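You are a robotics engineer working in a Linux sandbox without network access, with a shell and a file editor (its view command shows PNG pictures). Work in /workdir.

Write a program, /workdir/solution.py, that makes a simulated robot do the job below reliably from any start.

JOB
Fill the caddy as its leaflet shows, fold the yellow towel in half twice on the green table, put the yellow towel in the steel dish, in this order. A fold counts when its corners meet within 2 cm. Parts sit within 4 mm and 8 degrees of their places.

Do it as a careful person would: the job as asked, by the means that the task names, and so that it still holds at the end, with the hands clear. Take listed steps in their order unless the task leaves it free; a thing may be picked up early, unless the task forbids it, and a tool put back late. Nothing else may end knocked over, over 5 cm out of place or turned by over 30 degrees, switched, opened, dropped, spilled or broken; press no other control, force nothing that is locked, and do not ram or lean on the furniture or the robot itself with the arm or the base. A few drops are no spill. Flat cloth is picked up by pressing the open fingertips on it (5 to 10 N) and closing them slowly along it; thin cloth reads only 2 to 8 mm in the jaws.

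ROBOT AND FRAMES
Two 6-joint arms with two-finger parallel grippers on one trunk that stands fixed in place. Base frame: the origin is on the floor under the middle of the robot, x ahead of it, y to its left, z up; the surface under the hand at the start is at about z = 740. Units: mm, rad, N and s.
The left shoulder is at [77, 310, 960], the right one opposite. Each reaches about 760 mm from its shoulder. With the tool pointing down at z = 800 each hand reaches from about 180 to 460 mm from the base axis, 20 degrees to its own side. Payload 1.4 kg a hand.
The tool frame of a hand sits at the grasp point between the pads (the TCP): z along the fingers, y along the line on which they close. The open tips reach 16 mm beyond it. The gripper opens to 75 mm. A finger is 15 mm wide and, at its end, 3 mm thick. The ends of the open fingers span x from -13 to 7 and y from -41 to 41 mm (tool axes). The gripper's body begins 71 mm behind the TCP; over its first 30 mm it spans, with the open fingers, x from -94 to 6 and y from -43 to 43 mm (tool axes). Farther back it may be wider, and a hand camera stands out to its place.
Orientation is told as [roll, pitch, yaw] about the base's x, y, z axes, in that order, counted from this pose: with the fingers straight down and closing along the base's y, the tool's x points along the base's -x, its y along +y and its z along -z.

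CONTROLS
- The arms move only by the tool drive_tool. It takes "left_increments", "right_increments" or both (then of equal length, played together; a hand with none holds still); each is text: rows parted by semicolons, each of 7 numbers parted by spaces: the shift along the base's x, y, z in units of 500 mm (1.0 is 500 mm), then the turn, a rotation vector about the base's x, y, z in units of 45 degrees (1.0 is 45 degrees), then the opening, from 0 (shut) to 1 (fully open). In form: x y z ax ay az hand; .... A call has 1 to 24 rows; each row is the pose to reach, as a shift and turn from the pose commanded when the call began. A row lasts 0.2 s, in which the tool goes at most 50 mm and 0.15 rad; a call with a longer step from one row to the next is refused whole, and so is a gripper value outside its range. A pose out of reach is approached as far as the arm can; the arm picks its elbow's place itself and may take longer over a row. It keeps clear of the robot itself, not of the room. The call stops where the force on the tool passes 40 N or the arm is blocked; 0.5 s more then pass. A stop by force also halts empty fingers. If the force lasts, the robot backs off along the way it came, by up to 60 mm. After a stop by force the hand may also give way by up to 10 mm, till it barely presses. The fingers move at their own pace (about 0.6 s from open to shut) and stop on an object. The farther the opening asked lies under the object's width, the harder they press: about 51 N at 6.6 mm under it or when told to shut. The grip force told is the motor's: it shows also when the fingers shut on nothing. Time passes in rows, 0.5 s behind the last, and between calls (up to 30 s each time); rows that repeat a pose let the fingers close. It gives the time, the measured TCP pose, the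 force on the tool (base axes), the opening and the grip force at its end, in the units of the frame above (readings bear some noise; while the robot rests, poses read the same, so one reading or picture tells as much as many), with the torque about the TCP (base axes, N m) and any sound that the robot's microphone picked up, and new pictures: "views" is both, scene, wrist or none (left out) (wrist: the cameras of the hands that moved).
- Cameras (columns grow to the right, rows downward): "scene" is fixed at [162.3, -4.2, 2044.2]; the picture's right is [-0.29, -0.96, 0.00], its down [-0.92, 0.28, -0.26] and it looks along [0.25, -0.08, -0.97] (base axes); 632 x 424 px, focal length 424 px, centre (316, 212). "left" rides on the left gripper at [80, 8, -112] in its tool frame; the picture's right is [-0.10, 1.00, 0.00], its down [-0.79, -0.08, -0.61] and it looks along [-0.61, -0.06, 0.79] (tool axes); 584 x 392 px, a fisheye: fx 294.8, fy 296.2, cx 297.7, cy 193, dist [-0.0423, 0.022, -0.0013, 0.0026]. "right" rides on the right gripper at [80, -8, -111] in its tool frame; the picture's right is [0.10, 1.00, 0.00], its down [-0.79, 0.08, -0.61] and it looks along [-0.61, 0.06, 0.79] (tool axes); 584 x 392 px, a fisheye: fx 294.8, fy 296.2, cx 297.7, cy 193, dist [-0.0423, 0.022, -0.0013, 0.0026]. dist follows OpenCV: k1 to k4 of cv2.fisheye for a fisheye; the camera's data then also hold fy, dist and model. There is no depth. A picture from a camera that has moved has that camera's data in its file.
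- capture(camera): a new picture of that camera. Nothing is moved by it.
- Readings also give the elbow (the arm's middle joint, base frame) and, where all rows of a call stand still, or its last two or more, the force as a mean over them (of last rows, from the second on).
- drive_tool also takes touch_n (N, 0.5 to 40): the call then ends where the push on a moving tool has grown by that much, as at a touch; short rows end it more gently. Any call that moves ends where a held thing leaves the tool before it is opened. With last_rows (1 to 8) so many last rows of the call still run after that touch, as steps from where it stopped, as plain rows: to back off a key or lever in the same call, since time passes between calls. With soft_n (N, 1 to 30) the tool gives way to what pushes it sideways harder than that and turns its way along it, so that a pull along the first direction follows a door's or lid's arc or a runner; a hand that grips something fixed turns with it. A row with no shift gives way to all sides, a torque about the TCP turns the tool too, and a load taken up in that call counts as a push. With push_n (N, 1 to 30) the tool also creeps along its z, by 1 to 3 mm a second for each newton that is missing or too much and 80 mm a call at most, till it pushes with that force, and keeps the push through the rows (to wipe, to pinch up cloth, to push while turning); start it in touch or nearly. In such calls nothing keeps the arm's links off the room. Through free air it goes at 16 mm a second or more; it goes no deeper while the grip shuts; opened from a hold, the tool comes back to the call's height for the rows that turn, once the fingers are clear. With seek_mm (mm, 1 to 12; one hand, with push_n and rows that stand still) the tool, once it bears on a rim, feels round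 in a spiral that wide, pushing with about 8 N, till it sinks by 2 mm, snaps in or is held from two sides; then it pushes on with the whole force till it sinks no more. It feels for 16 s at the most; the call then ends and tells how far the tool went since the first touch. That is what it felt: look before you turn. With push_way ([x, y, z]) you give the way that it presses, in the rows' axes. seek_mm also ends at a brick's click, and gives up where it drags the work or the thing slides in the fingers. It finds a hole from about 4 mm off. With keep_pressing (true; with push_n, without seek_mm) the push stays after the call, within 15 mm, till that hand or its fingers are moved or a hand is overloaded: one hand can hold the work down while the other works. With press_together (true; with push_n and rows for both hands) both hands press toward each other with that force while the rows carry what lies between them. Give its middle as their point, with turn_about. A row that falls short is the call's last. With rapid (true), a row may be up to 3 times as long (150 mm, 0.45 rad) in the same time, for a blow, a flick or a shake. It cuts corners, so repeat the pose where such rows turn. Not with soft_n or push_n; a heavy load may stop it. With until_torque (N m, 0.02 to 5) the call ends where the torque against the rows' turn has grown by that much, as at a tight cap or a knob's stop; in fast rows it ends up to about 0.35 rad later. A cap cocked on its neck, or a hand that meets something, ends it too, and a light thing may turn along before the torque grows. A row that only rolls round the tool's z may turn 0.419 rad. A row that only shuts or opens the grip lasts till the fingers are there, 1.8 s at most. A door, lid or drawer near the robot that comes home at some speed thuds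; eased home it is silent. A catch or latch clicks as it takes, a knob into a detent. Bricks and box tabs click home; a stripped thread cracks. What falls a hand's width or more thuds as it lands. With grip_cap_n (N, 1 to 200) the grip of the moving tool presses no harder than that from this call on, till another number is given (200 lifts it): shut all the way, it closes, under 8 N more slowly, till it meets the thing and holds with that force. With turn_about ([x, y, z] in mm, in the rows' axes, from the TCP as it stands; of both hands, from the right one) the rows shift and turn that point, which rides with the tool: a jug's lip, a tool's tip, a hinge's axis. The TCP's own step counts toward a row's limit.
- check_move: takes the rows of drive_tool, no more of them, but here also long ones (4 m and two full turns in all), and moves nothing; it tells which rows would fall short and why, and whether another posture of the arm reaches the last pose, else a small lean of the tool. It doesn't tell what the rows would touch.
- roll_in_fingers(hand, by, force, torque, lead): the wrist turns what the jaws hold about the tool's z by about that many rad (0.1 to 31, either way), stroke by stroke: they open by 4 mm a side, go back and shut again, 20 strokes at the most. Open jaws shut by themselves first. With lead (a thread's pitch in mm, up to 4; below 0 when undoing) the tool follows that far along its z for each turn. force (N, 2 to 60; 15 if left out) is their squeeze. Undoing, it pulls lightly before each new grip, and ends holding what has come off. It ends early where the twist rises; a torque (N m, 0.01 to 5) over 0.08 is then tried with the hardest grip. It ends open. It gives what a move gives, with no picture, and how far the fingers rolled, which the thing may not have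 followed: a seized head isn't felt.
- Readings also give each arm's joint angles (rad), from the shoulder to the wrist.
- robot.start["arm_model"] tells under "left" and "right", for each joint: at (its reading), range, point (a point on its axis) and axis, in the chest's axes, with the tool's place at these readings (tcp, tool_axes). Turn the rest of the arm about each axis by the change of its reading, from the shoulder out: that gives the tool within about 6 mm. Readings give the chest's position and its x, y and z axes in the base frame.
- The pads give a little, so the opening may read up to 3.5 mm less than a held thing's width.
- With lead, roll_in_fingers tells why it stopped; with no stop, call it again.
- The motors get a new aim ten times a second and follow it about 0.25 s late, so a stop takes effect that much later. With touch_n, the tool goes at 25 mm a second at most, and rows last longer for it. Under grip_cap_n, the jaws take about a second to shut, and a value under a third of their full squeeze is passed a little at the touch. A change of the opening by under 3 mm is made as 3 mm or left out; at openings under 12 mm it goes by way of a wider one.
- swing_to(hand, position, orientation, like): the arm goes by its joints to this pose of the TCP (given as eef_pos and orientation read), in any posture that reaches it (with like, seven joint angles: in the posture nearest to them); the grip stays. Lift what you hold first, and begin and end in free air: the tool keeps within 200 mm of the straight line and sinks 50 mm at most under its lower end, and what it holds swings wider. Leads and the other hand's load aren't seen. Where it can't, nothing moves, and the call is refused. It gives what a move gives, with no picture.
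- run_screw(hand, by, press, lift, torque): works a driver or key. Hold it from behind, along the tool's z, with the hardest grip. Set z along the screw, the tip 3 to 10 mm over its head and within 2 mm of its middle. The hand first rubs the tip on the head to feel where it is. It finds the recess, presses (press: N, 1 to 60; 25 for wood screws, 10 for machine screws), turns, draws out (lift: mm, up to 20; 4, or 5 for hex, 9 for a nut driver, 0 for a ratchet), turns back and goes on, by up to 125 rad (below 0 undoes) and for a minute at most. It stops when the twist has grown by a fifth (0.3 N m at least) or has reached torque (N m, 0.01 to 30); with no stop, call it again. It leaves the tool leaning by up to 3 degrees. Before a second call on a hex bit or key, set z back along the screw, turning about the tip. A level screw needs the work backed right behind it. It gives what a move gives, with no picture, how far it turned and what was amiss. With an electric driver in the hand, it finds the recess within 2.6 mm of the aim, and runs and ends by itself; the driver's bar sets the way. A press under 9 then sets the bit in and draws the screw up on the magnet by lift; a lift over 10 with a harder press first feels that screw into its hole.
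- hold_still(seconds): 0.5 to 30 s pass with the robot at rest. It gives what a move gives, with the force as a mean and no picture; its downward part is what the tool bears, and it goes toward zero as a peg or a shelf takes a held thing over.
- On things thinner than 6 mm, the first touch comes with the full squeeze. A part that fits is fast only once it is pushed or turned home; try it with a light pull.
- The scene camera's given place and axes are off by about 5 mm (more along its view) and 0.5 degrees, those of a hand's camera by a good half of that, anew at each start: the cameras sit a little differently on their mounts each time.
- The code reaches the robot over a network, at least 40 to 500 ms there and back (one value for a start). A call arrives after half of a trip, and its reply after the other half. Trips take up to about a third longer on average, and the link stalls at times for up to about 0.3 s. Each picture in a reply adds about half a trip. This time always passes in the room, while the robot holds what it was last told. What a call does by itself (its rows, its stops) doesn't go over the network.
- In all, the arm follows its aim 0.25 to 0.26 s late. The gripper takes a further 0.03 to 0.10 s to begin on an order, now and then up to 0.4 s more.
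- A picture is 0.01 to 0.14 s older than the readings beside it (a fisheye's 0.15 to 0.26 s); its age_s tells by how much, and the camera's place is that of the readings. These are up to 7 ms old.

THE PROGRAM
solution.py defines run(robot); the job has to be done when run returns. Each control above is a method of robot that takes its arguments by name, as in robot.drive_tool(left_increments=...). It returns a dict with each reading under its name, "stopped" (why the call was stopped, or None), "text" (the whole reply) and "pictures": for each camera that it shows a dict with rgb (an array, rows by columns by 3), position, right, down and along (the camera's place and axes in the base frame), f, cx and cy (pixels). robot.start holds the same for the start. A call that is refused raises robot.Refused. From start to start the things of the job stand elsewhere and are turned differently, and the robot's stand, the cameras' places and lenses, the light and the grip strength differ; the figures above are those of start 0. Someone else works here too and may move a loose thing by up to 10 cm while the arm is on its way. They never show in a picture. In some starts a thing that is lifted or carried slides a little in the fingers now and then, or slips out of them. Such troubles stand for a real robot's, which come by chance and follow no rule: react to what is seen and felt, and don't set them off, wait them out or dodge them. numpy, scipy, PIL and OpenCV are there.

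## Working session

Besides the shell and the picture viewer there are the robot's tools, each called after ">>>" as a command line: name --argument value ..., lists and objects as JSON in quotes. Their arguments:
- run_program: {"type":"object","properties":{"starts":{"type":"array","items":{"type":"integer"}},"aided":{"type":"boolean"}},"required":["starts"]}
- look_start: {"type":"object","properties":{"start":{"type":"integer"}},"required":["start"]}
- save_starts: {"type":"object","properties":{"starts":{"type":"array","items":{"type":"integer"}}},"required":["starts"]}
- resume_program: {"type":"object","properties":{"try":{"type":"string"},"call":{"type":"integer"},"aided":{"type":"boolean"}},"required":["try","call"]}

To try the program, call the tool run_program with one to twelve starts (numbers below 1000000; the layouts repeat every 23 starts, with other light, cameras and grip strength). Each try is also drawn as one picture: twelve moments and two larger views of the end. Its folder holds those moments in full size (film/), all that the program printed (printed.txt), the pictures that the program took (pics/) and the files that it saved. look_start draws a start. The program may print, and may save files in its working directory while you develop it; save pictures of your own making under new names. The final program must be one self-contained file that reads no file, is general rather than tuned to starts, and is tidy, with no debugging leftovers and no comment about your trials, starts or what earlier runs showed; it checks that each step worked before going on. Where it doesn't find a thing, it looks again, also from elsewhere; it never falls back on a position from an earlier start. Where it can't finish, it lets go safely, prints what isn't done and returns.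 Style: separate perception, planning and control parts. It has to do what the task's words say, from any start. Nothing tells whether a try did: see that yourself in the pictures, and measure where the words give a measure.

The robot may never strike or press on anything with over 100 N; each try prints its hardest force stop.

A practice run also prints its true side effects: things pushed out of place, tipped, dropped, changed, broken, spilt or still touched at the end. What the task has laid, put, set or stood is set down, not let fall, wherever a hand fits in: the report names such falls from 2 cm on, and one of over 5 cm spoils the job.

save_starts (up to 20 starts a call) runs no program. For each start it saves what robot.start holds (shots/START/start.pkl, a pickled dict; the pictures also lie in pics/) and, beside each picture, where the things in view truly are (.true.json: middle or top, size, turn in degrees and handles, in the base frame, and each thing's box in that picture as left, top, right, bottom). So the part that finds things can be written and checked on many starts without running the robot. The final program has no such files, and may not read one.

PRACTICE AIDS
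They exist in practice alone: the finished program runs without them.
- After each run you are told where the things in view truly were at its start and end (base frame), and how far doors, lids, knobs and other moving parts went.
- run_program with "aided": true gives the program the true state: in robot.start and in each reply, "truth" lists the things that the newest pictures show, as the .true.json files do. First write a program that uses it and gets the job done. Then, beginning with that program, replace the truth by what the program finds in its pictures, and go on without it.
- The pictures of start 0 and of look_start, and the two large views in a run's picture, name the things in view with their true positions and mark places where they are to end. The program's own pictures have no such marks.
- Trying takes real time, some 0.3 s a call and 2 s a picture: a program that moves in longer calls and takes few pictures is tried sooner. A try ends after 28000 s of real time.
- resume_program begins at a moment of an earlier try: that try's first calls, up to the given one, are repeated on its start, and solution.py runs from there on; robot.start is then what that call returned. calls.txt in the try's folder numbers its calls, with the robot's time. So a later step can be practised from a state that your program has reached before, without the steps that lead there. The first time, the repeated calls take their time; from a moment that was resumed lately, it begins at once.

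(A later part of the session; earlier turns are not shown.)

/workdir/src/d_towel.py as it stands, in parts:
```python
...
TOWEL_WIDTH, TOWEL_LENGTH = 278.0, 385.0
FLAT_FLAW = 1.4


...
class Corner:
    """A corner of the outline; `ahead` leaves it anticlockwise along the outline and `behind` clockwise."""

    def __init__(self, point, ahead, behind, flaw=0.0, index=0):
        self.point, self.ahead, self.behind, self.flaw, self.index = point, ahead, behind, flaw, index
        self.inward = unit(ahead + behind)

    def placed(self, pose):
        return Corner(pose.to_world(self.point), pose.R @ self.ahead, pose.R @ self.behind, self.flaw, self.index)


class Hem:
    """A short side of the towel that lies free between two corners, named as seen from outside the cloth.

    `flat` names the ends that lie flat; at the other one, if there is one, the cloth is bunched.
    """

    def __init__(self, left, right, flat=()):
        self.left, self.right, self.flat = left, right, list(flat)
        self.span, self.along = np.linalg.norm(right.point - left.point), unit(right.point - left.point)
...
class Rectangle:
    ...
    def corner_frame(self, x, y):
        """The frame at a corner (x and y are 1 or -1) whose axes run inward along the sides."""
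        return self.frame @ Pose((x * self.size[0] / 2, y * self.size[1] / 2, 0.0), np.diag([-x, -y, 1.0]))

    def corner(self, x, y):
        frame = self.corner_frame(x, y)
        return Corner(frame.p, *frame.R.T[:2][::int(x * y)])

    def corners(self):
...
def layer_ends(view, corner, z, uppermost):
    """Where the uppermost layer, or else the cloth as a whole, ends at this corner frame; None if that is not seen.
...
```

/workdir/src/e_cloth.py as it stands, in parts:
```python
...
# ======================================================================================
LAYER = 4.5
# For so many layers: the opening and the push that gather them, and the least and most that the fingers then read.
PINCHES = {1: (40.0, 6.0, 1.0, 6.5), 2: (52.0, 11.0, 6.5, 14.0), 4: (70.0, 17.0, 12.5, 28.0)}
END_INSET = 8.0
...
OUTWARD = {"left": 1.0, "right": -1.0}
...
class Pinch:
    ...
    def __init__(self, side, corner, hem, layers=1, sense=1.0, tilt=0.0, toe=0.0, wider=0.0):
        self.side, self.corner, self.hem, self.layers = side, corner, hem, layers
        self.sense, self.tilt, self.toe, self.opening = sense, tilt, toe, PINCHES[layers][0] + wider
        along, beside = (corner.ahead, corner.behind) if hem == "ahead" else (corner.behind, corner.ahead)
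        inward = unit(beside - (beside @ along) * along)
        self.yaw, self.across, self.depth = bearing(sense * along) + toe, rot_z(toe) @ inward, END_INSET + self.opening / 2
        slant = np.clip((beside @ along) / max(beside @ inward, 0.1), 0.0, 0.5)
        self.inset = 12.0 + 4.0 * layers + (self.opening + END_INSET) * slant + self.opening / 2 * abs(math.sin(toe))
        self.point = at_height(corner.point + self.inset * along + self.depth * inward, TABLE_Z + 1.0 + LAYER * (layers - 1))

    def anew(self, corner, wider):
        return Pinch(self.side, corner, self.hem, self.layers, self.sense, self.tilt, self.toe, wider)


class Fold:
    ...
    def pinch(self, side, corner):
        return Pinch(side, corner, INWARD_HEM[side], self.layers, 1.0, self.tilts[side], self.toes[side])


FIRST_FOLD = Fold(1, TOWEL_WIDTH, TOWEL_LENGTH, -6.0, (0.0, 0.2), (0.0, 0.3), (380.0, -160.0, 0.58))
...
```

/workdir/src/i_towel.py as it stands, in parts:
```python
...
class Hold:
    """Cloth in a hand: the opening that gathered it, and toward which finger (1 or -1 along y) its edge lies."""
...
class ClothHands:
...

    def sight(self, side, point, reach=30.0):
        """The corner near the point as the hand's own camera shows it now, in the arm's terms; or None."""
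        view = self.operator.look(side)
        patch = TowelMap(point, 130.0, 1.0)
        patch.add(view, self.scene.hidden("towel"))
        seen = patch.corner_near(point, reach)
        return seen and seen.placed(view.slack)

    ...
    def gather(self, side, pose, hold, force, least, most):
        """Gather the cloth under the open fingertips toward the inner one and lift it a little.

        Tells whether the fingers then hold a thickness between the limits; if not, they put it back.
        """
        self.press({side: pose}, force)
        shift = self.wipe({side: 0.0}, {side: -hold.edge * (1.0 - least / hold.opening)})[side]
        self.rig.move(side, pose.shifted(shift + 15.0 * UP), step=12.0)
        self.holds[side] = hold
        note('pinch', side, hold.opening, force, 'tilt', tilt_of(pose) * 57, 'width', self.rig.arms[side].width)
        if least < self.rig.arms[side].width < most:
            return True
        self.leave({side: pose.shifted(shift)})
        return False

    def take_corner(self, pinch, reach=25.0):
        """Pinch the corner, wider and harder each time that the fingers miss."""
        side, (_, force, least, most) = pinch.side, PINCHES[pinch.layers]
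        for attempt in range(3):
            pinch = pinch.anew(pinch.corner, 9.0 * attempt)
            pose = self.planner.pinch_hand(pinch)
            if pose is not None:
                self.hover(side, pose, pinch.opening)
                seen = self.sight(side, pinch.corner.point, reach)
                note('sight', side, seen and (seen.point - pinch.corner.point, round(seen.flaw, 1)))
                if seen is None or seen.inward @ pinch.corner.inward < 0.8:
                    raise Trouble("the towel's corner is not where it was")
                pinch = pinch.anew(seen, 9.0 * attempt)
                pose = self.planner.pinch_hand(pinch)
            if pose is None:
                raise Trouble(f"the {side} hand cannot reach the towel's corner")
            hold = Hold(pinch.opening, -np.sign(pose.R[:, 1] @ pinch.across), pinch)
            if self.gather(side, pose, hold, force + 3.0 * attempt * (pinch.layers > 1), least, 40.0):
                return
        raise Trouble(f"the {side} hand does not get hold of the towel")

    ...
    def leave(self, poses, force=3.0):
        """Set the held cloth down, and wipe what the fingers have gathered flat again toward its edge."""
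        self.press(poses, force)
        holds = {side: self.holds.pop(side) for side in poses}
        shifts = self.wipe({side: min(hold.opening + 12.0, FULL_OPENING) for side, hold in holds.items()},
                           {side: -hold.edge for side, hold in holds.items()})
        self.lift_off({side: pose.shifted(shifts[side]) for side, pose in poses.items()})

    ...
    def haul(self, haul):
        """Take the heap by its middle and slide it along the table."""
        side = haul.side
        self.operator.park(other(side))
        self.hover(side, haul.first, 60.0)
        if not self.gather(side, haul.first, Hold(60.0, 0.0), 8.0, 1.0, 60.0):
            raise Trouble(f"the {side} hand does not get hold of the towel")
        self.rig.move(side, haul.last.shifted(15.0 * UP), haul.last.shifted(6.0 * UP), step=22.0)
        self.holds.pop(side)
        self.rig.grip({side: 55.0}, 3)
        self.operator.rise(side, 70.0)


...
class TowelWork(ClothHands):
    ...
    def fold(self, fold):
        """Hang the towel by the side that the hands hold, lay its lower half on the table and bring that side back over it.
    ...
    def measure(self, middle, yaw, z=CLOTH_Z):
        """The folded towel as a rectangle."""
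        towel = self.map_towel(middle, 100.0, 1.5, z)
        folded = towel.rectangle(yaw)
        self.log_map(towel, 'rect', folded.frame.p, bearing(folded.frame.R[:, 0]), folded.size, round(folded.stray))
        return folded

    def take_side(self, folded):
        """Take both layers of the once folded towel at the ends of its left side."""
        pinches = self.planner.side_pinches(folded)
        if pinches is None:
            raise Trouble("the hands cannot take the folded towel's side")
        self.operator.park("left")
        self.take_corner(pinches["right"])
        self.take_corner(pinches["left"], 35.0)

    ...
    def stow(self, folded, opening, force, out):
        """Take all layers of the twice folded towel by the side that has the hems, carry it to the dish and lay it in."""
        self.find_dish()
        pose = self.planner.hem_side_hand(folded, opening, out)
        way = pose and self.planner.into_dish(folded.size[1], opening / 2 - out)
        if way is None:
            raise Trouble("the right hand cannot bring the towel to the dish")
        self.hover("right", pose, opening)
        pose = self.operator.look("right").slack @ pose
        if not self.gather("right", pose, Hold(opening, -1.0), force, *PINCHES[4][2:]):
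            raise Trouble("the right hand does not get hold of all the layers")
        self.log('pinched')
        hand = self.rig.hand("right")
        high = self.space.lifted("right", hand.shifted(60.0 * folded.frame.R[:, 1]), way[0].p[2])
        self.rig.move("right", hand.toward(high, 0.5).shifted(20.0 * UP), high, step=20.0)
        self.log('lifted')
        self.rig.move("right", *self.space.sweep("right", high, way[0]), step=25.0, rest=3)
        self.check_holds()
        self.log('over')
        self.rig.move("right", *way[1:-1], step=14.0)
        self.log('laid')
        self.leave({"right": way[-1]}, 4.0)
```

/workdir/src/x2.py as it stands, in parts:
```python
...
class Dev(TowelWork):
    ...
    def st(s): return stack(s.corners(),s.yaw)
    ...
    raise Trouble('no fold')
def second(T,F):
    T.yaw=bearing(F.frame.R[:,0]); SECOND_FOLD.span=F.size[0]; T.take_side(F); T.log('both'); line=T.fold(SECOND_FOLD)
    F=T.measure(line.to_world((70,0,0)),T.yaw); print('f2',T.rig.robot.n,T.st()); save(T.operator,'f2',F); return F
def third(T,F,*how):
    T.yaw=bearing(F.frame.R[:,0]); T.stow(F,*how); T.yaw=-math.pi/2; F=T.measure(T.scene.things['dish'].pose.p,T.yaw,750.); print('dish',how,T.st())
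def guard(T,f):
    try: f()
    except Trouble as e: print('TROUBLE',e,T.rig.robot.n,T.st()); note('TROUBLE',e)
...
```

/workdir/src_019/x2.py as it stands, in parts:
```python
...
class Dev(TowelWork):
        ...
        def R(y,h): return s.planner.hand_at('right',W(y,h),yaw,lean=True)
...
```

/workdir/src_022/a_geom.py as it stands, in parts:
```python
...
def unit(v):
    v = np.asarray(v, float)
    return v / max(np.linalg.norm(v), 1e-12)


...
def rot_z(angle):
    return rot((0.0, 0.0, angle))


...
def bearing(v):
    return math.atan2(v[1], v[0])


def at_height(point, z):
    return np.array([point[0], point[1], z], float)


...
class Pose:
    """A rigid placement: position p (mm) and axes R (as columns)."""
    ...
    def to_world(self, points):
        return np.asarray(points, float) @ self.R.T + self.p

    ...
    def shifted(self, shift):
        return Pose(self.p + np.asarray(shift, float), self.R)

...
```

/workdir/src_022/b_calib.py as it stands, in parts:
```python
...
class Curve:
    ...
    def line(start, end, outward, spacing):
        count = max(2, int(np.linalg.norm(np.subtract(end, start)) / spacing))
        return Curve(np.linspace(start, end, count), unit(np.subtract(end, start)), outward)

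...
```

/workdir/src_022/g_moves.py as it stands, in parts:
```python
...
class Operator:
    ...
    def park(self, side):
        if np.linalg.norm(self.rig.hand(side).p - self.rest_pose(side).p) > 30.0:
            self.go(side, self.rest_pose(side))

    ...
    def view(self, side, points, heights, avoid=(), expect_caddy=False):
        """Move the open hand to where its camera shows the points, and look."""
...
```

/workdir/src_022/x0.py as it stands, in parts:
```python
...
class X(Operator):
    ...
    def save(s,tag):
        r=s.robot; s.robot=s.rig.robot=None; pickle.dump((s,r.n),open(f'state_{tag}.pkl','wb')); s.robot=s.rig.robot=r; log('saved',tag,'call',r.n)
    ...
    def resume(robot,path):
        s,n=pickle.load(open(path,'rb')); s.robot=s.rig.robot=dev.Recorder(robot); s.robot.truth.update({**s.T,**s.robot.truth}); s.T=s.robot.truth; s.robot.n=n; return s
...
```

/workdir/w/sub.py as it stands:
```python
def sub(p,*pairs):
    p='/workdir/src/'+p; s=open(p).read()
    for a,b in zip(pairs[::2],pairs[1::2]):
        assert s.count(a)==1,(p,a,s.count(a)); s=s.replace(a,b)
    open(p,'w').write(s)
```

View /workdir/w/a.png

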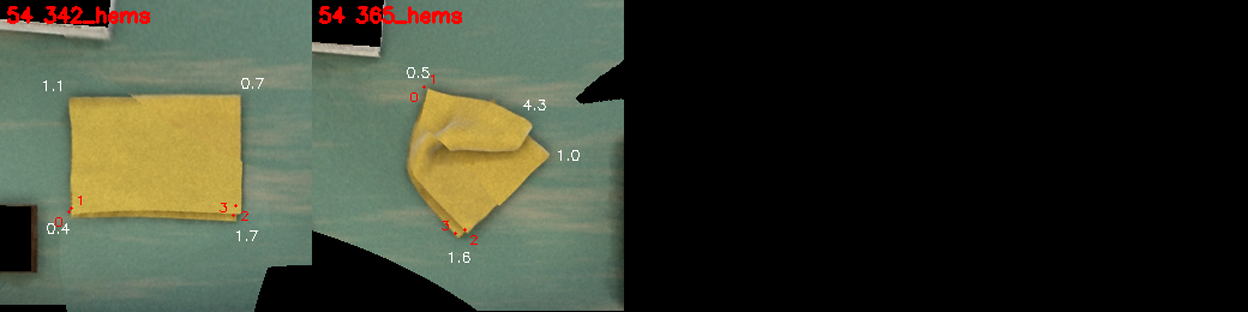

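```bash
cd /workdir && PYTHONPATH=w python - <<'EOF'
from sub import sub
sub('d_towel.py','''    """A corner of the outline; `ahead` leaves it anticlockwise along the outline and `behind` clockwise."""

    def __init__(self, point, ahead, behind, flaw=0.0, index=0):
        self.point, self.ahead, self.behind, self.flaw, self.index = point, ahead, behind, flaw, index
        self.inward = unit(ahead + behind)

    def placed(self, pose):
        return Corner(pose.to_world(self.point), pose.R @ self.ahead, pose.R @ self.behind, self.flaw, self.index)
''','''    """A corner of the outline; `ahead` leaves it anticlockwise along the outline and `behind` clockwise.

    With `under`, it is the corner of the uppermost layer, which lies on so many others.
    """

    def __init__(self, point, ahead, behind, flaw=0.0, index=0, under=0):
        self.point, self.ahead, self.behind, self.flaw, self.index, self.under = point, ahead, behind, flaw, index, under
        self.inward = unit(ahead + behind)

    def placed(self, pose):
        return Corner(pose.to_world(self.point), pose.R @ self.ahead, pose.R @ self.behind, self.flaw, self.index, self.under)

    def uppermost(self, view, under):
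        """The corner of the uppermost layer here, as the view shows it."""
        frame = Pose(self.point, rot_z(bearing(self.inward) - math.pi / 4))
        ends = layer_ends(view, frame, self.point[2] + LAYER * under, True)
        return Corner(self.point if ends is None else frame.to_world(ends), *frame.R.T[:2], under=under)
''','''FLAT_FLAW = 1.4
''','''LAYER = 4.5
FLAT_FLAW = 1.4
''','''    def corner(self, x, y):
        frame = self.corner_frame(x, y)
        return Corner(frame.p, *frame.R.T[:2][::int(x * y)])
''','''    def corner(self, x, y, under=0):
        frame = self.corner_frame(x, y)
        return Corner(frame.p, *frame.R.T[:2][::int(x * y)], under=under)
''')
sub('e_cloth.py','LAYER = 4.5\n','','''        self.point = at_height(corner.point + self.inset * along + self.depth * inward, TABLE_Z + 1.0 + LAYER * (layers - 1))
''','''        height = TABLE_Z + 1.0 + LAYER * (corner.under + layers - 1)
        self.point = at_height(corner.point + self.inset * along + self.depth * inward, height)
''')
sub('i_towel.py','''    def sight(self, side, point, reach=30.0):''','''    def sight(self, side, point, reach, under=0):''','''        return seen and seen.placed(view.slack)''','''        return seen and (seen.uppermost(view, under) if under else seen).placed(view.slack)''',
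'self.sight(side, pinch.corner.point, reach)','self.sight(side, pinch.corner.point, reach, pinch.corner.under)',
'''    def take_side(self, folded):''','''    def take_top(self, folded):
        """Take the upper layer of the once folded towel by its hem."""
        self.operator.park("left")
        for side in SIDES[::-1]:
            self.take_corner(FIRST_FOLD.pinch(side, folded.corner(-1, OUTWARD[side], 1)), 35.0)

    def take_side(self, folded):''')
sub('x2.py','''def second(T,F):''','''def refold(T,F):
    T.take_top(F); line=T.fold(FIRST_FOLD); F=T.measure(line.to_world((96,0,0)),T.yaw); print('f1',T.rig.robot.n,T.st()); save(T.operator,'f1r',F); return F
def second(T,F):''')
EOF
cat > solution.py <<'EOF'
import sys; sys.path.insert(0,'/workdir/src')
from x2 import *
def run(robot):
    op,F,_=resume(robot,'/workdir/runs/022_start54/state_f1b.pkl'); T=Dev(op)
    guard(T,lambda:third(T,second(T,refold(T,F)),70.,17.,-8.))
EOF
```

```text
(no output)
```

>>> resume_program --try "022_start54" --call 333 --aided true

```text
start 54: the program crashed; ended at 625 s after 30 calls; force stops 0; side effects: none; picture: runs/025_start54/film.png
truly, at the start (base frame, mm): wooden caddy middle [250.0, 231.0, 752.0], turned -95.0 degrees; lather bowl middle [384.0, 204.0, 761.0], turned -94.0 degrees; lather brush middle [252.0, 383.0, 785.0], turned -72.0 degrees; wax stick middle [560.0, 437.0, 768.0], turned -12.0 degrees; aftershave flask middle [431.0, 91.0, 785.0], turned -108.0 degrees; talc shaker middle [447.0, 218.0, 777.0], turned -97.0 degrees; beard oil middle [537.0, 152.0, 772.0], turned -37.0 degrees; soap cake middle [513.0, 29.0, 753.0], turned 155.0 degrees; bowl lid middle [487.0, 307.0, 753.0], turned 87.0 degrees; yellow towel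 middle [402.0, -67.0, 758.0], its own corners [[403.0, 20.0, 743.0], [307.0, -121.0, 749.0], [417.0, -231.0, 743.0], [489.0, -41.0, 743.0]], 35% lying open; green table top [510.0, -100.0, 740.0], turned -90.0 degrees; steel dish top [345.0, -485.0, 744.0], turned -90.0 degrees; caddy leaflet middle [725.0, 228.0, 873.0], turned -95.0 degrees; steel dish middle [345.0, -485.0, 755.0], turned -90.0 degrees
truly, at the end (base frame, mm): wooden caddy middle [280.0, 257.0, 752.0], turned -90.0 degrees; lather bowl middle [267.0, 324.0, 768.0], turned -72.0 degrees; lather brush middle [301.0, 261.0, 792.0], turned -166.0 degrees; wax stick middle [251.0, 262.0, 775.0], turned -70.0 degrees; aftershave flask middle [299.0, 214.0, 792.0], turned -115.0 degrees; talc shaker middle [265.0, 170.0, 784.0], turned -118.0 degrees; beard oil middle [247.0, 217.0, 779.0], turned -90.0 degrees; bowl lid middle [268.0, 323.0, 796.0], turned 91.0 degrees; yellow towel middle [579.0, 19.0, 756.0], its own corners [[556.0, 127.0, 782.0], [577.0, 105.0, 792.0], [726.0, -88.0, 763.0], [404.0, -32.0, 750.0]], 43% lying open; green table top [510.0, -100.0, 740.0], turned -90.0 degrees; steel dish top [345.0, -485.0, 744.0], turned -90.0 degrees; caddy leaflet middle [725.0, 228.0, 873.0], turned -95.0 degrees
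Traceback (most recent call last):
  File "solution.py", line 5, in run
    guard(T,lambda:third(T,second(T,refold(T,F)),70.,17.,-8.))
    ~~~~~^^^^^^^^^^^^^^^^^^^^^^^^^^^^^^^^^^^^^^^^^^^^^^^^^^^^^
  File "/workdir/src/x2.py", line 54, in guard
    try: f()
         ~^^
  File "solution.py", line 5, in <lambda>
    guard(T,lambda:third(T,second(T,refold(T,F)),70.,17.,-8.))
                                    ~~~~~~^^^^^
  File "/workdir/src/x2.py", line 47, in refold
    T.take_top(F); line=T.fold(FIRST_FOLD); F=T.measure(line.to_world((96,0,0)),T.yaw); print('f1',T.rig.robot.n,T.st()); save(T.operator,'f1r',F); return F
                                                        ^^^^^^^^^^^^^
AttributeError: 'NoneType' object has no attribute 'to_world'
```

```bash
cd /tmp/rp; cut -c1-260 /workdir/runs/025_start54/dbg.txt; cat /workdir/w/pics.py | head -20; python /workdir/w/pics.py 025_start54 333 365 3 1 left,right
```

```text
336 sight right (array([10.3,  8.7,  0.3]), 0.0)
342 pinch right 40.0 6.0 tilt 11.4 width 5.3
345 sight left (array([  2.4, -17.8,  -0.2]), 0.0)
351 pinch left 40.0 6.0 tilt 0.0 width 6.6
351 site [ 380. -160.  743.] 0.58
359 hang pairs [282,-75,1118][-4,-11,23] [236,-137,906][69,-229,233]  tips [ 412. -266. 1139.] [ 293.  -82. 1153.]
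import sys,glob; sys.path.insert(0,'/workdir/src'); sys.path.insert(0,'/workdir/w')
import dev,cv2; from mont import mont
# usage: pics.py run[,run..] from to [cols] [scale] [cams]
runs=sys.argv[1].split(','); a,b=int(sys.argv[2]),int(sys.argv[3]); cols=int(sys.argv[4]) if len(sys.argv)>4 else 4; sc=float(sys.argv[5]) if len(sys.argv)>5 else .75
cams=sys.argv[6] if len(sys.argv)>6 else 'slr'
ims=[];lab=[]
for run in runs:
  for n,name,kw,r in dev.load(f'/workdir/runs/{run}/log.pkl',False):
    if a<=n<=b:
        for c,p in r['pictures'].items():
            if c[0] in cams: ims.append(cv2.imdecode(p['rgb'],1)[...,::-1].copy()); lab.append(f'{run[-7:]} {n}{c[0]}')
mont(ims,cols,'/workdir/w/a.png',scale=sc,labels=lab); print(len(ims))
4
```

View /workdir/w/a.png

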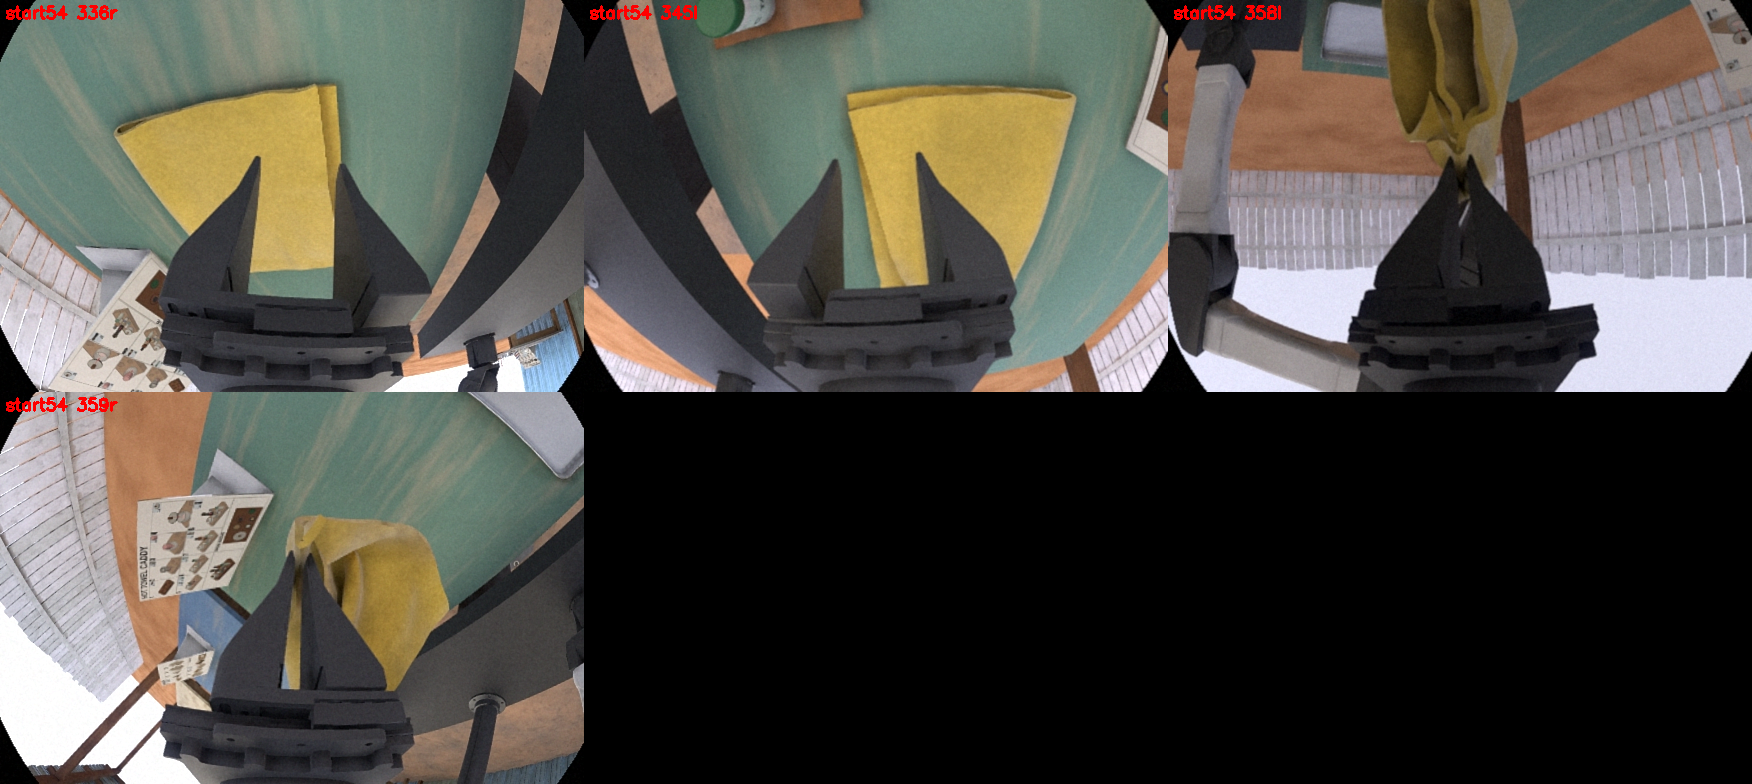

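```bash
cd /workdir && PYTHONPATH=w python - <<'EOF'
from sub import sub
sub('i_towel.py','''        """Pinch the corner, wider and harder each time that the fingers miss."""
        side, (_, force, least, most) = pinch.side, PINCHES[pinch.layers]
        for attempt in range(3):
            pinch = pinch.anew(pinch.corner, 9.0 * attempt)
''','''        """Pinch the corner: wider and harder if the fingers take too little, lighter if they take a layer beneath it."""
        side, (_, force, least, most) = pinch.side, PINCHES[pinch.layers]
        force, most, wider = (force - 2.0, most - 0.5, 0.0) if pinch.corner.under else (force, 40.0, 0.0)
        for _ in range(4):
            pinch = pinch.anew(pinch.corner, wider)
''','pinch.anew(seen, 9.0 * attempt)','pinch.anew(seen, wider)','''            if self.gather(side, pose, hold, force + 3.0 * attempt * (pinch.layers > 1), least, 40.0):
                return
''','''            width = self.gather(side, pose, hold, force, least, most)
            if least < width < most:
                return
            force, wider = (force - 1.5, wider - 3.0) if width > least else (force + pinch.layers, min(wider + 8.0, 18.0))
''','''        Tells whether the fingers then hold a thickness between the limits; if not, they put it back.''','''        Gives the thickness that the fingers then hold; if that is not between the limits, they put it back.''',
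'''        if least < self.rig.arms[side].width < most:
            return True
        self.leave({side: pose.shifted(shift)})
        return False
''','''        width = self.rig.arms[side].width
        if not least < width < most:
            self.leave({side: pose.shifted(shift)})
        return width
''','''        if not self.gather(side, haul.first, Hold(60.0, 0.0), 8.0, 1.0, 60.0):
''','''        self.gather(side, haul.first, Hold(60.0, 0.0), 8.0, 1.0, 60.0)
        if side not in self.holds:
''','''        if not self.gather("right", pose, Hold(opening, -1.0), force, *PINCHES[4][2:]):
''','''        self.gather("right", pose, Hold(opening, -1.0), force, *PINCHES[4][2:])
        if not self.holds:
''')
EOF
```

```text
(no output)
```

>>> resume_program --try "022_start54" --call 333 --aided true

```text
start 54: the program ran to its end; ended at 717 s after 93 calls; force stops 0; side effects: face towel is still touched; picture: runs/026_start54/film.png
truly, at the start (base frame, mm): wooden caddy middle [250.0, 231.0, 752.0], turned -95.0 degrees; lather bowl middle [384.0, 204.0, 761.0], turned -94.0 degrees; lather brush middle [252.0, 383.0, 785.0], turned -72.0 degrees; wax stick middle [560.0, 437.0, 768.0], turned -12.0 degrees; aftershave flask middle [431.0, 91.0, 785.0], turned -108.0 degrees; talc shaker middle [447.0, 218.0, 777.0], turned -97.0 degrees; beard oil middle [537.0, 152.0, 772.0], turned -37.0 degrees; soap cake middle [513.0, 29.0, 753.0], turned 155.0 degrees; bowl lid middle [487.0, 307.0, 753.0], turned 87.0 degrees; yellow towel middle [402.0, -67.0, 758.0], its own corners [[403.0, 20.0, 743.0], [307.0, -121.0, 749.0], [417.0, -231.0, 743.0], [489.0, -41.0, 743.0]], 35% lying open; green table top [510.0, -100.0,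 740.0], turned -90.0 degrees; steel dish top [345.0, -485.0, 744.0], turned -90.0 degrees; caddy leaflet middle [725.0, 228.0, 873.0], turned -95.0 degrees; steel dish middle [345.0, -485.0, 755.0], turned -90.0 degrees
truly, at the end (base frame, mm): wooden caddy middle [280.0, 257.0, 752.0], turned -90.0 degrees; lather bowl middle [267.0, 324.0, 768.0], turned -72.0 degrees; lather brush middle [301.0, 261.0, 792.0], turned -166.0 degrees; wax stick middle [251.0, 262.0, 775.0], turned -70.0 degrees; aftershave flask middle [299.0, 214.0, 792.0], turned -115.0 degrees; talc shaker middle [265.0, 170.0, 784.0], turned -118.0 degrees; beard oil middle [247.0, 217.0, 779.0], turned -90.0 degrees; bowl lid middle [268.0, 323.0, 796.0], turned 91.0 degrees; yellow towel middle [454.0, -77.0, 750.0], its own corners [[332.0, -50.0, 743.0], [337.0, -54.0, 754.0], [436.0, -235.0, 748.0], [453.0, -229.0, 743.0]], 45% lying open; green table top [510.0, -100.0, 740.0], turned -90.0 degrees; steel dish top [345.0, -485.0, 744.0], turned -90.0 degrees; caddy leaflet middle [725.0, 228.0, 873.0], turned -95.0 degrees; steel dish middle [345.0, -485.0, 755.0], turned -90.0 degrees
f1 402 pairs [322,-18,743][-13,-3,6] [483,-239,743][-16,6,9]
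TROUBLE the towel's corner is not where it was 426 pairs [332,-50,743][2,-6,11] [453,-229,743][-18,4,5]
```

```bash
cd /tmp/rp; cut -c1-260 /workdir/runs/026_start54/dbg.txt; python /workdir/w/pics.py 026_start54 365 430 5 .66 lr
```

```text
336 sight right (array([10.3,  8.7,  0.3]), 0.0)
342 pinch right 40.0 4.0 tilt 11.4 width 5.1
345 sight left (array([  2.9, -19. ,  -0.2]), 0.0)
351 pinch left 40.0 4.0 tilt 0.0 width 7.0
360 sight left (array([ 2.8, -0. ,  0.2]), 0.0)
366 pinch left 37.0 2.5 tilt 0.0 width 3.8
366 site [ 380. -160.  743.] 0.58
373 hang pairs [266,-55,790][-2,-38,344] [405,-276,788][3,-16,348]  tips [ 412. -264. 1137.] [ 293.  -84. 1145.]
377 apex pairs [329,-17,743][192,-26,127] [483,-240,743][188,-6,131]  tips [ 642. -119.  878.] [515.  66. 880.]
381 lower left (array([319.7, -21.6, 742.7]), 0.5, array([ 7.1, -7.1, -0. ]))
382 lower right (array([ 474. , -246.7,  743.3]), 0.7, array([7.3, 6.8, 0. ]))
382 near pairs [329,-17,743][39,-24,52] [483,-240,743][27,-6,54]  tips [ 508. -207.  794.] [386. -19. 802.]
385 lower left (array([320.2, -21.4, 742.7]), 0.4, array([ 7. , -7.2, -0. ]))
386 lower right (array([ 473.5, -245. ,  743.1]), 0.7, array([7.4, 6.7, 0. ]))
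386 before pairs [329,-17,743][36,-14,26] [483,-240,743][30,3,40]  tips [ 505. -195.  780.] [378. -11. 775.]
395 left pairs [322,-18,743][-13,-3,6] [483,-239,743][-16,6,9]  tips
402 rect pairs [322,-18,743][-13,-3,6] [483,-239,743][-16,6,9] [469.9 -79.6 743. ] 0.58 [197.9 284.4] 4
402 saved f1r
405 sight right (array([ -1.7, -13.7,   0.3]), 0.9)
410 pinch right 52.0 11.0 tilt 28.5 width 5.6
418 sight right (array([-10. ,  11.4,  -0.3]), 2.5)
422 pinch right 60.0 13.0 tilt 28.5 width 8.2
426 sight left None
426 TROUBLE the towel's corner is not where it was
15
```

View /workdir/w/a.png

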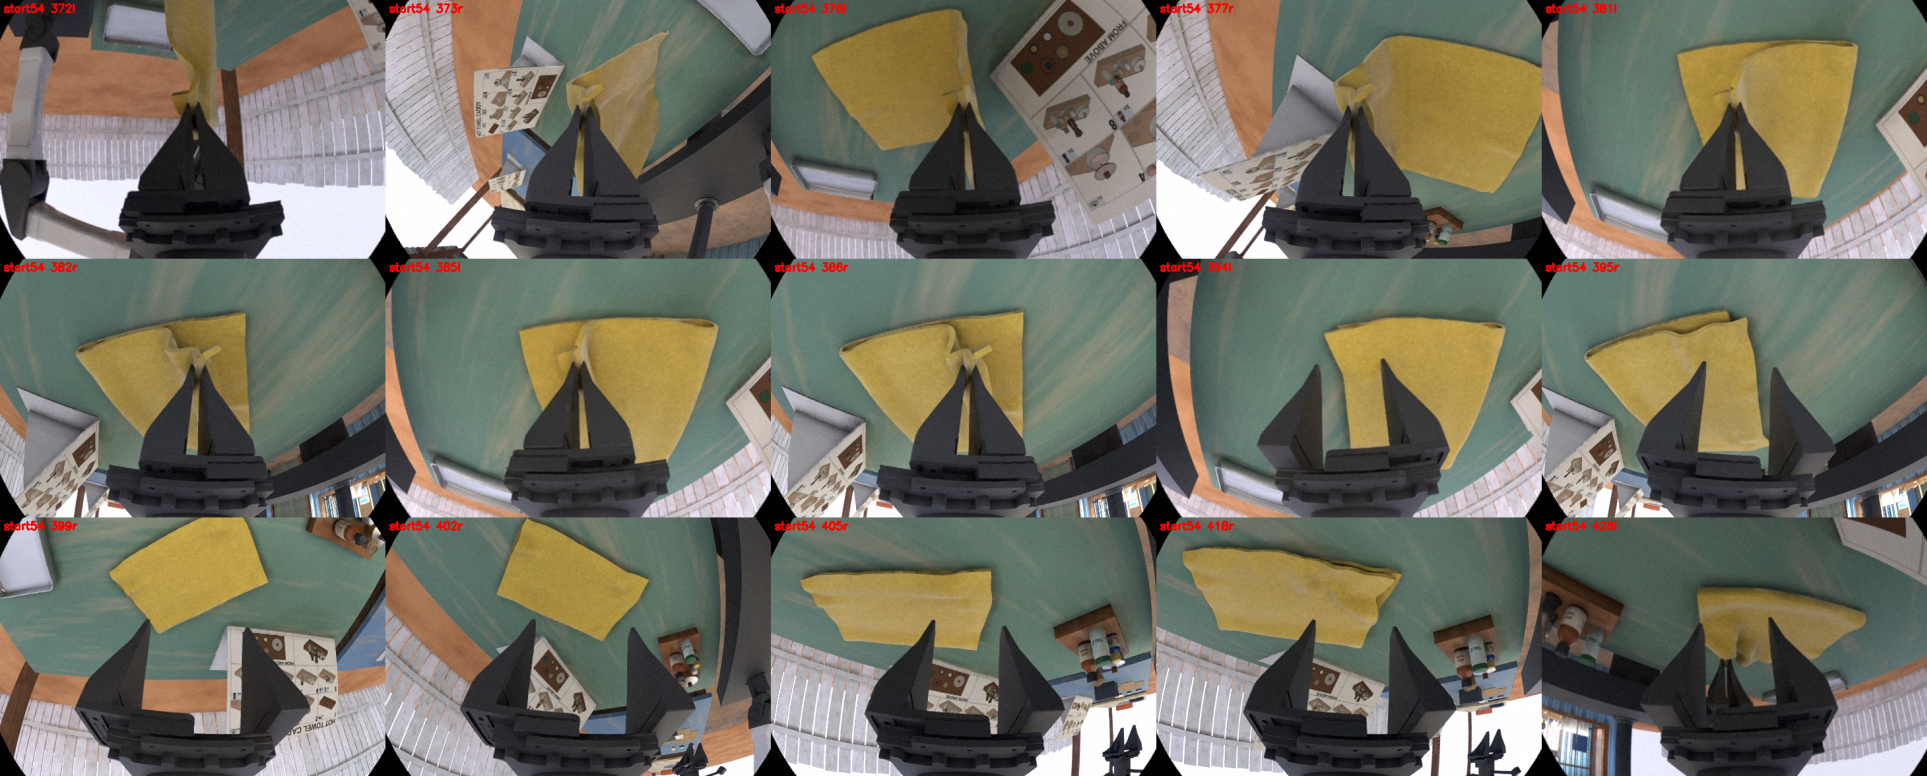

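```bash
cd /workdir; wc -l src/*.py
```

```text
   218 src/a_geom.py
   502 src/b_calib.py
   359 src/c_things.py
   143 src/d_scene.py
   259 src/d_towel.py
    36 src/dev.py
   347 src/e_cloth.py
   172 src/e_space.py
   179 src/e_transfer.py
   154 src/f_rig.py
   112 src/g_moves.py
   341 src/h_caddy.py
   382 src/i_towel.py
    46 src/m0.py
   101 src/x0.py
    51 src/x1.py
    62 src/x2.py
  3464 total
```

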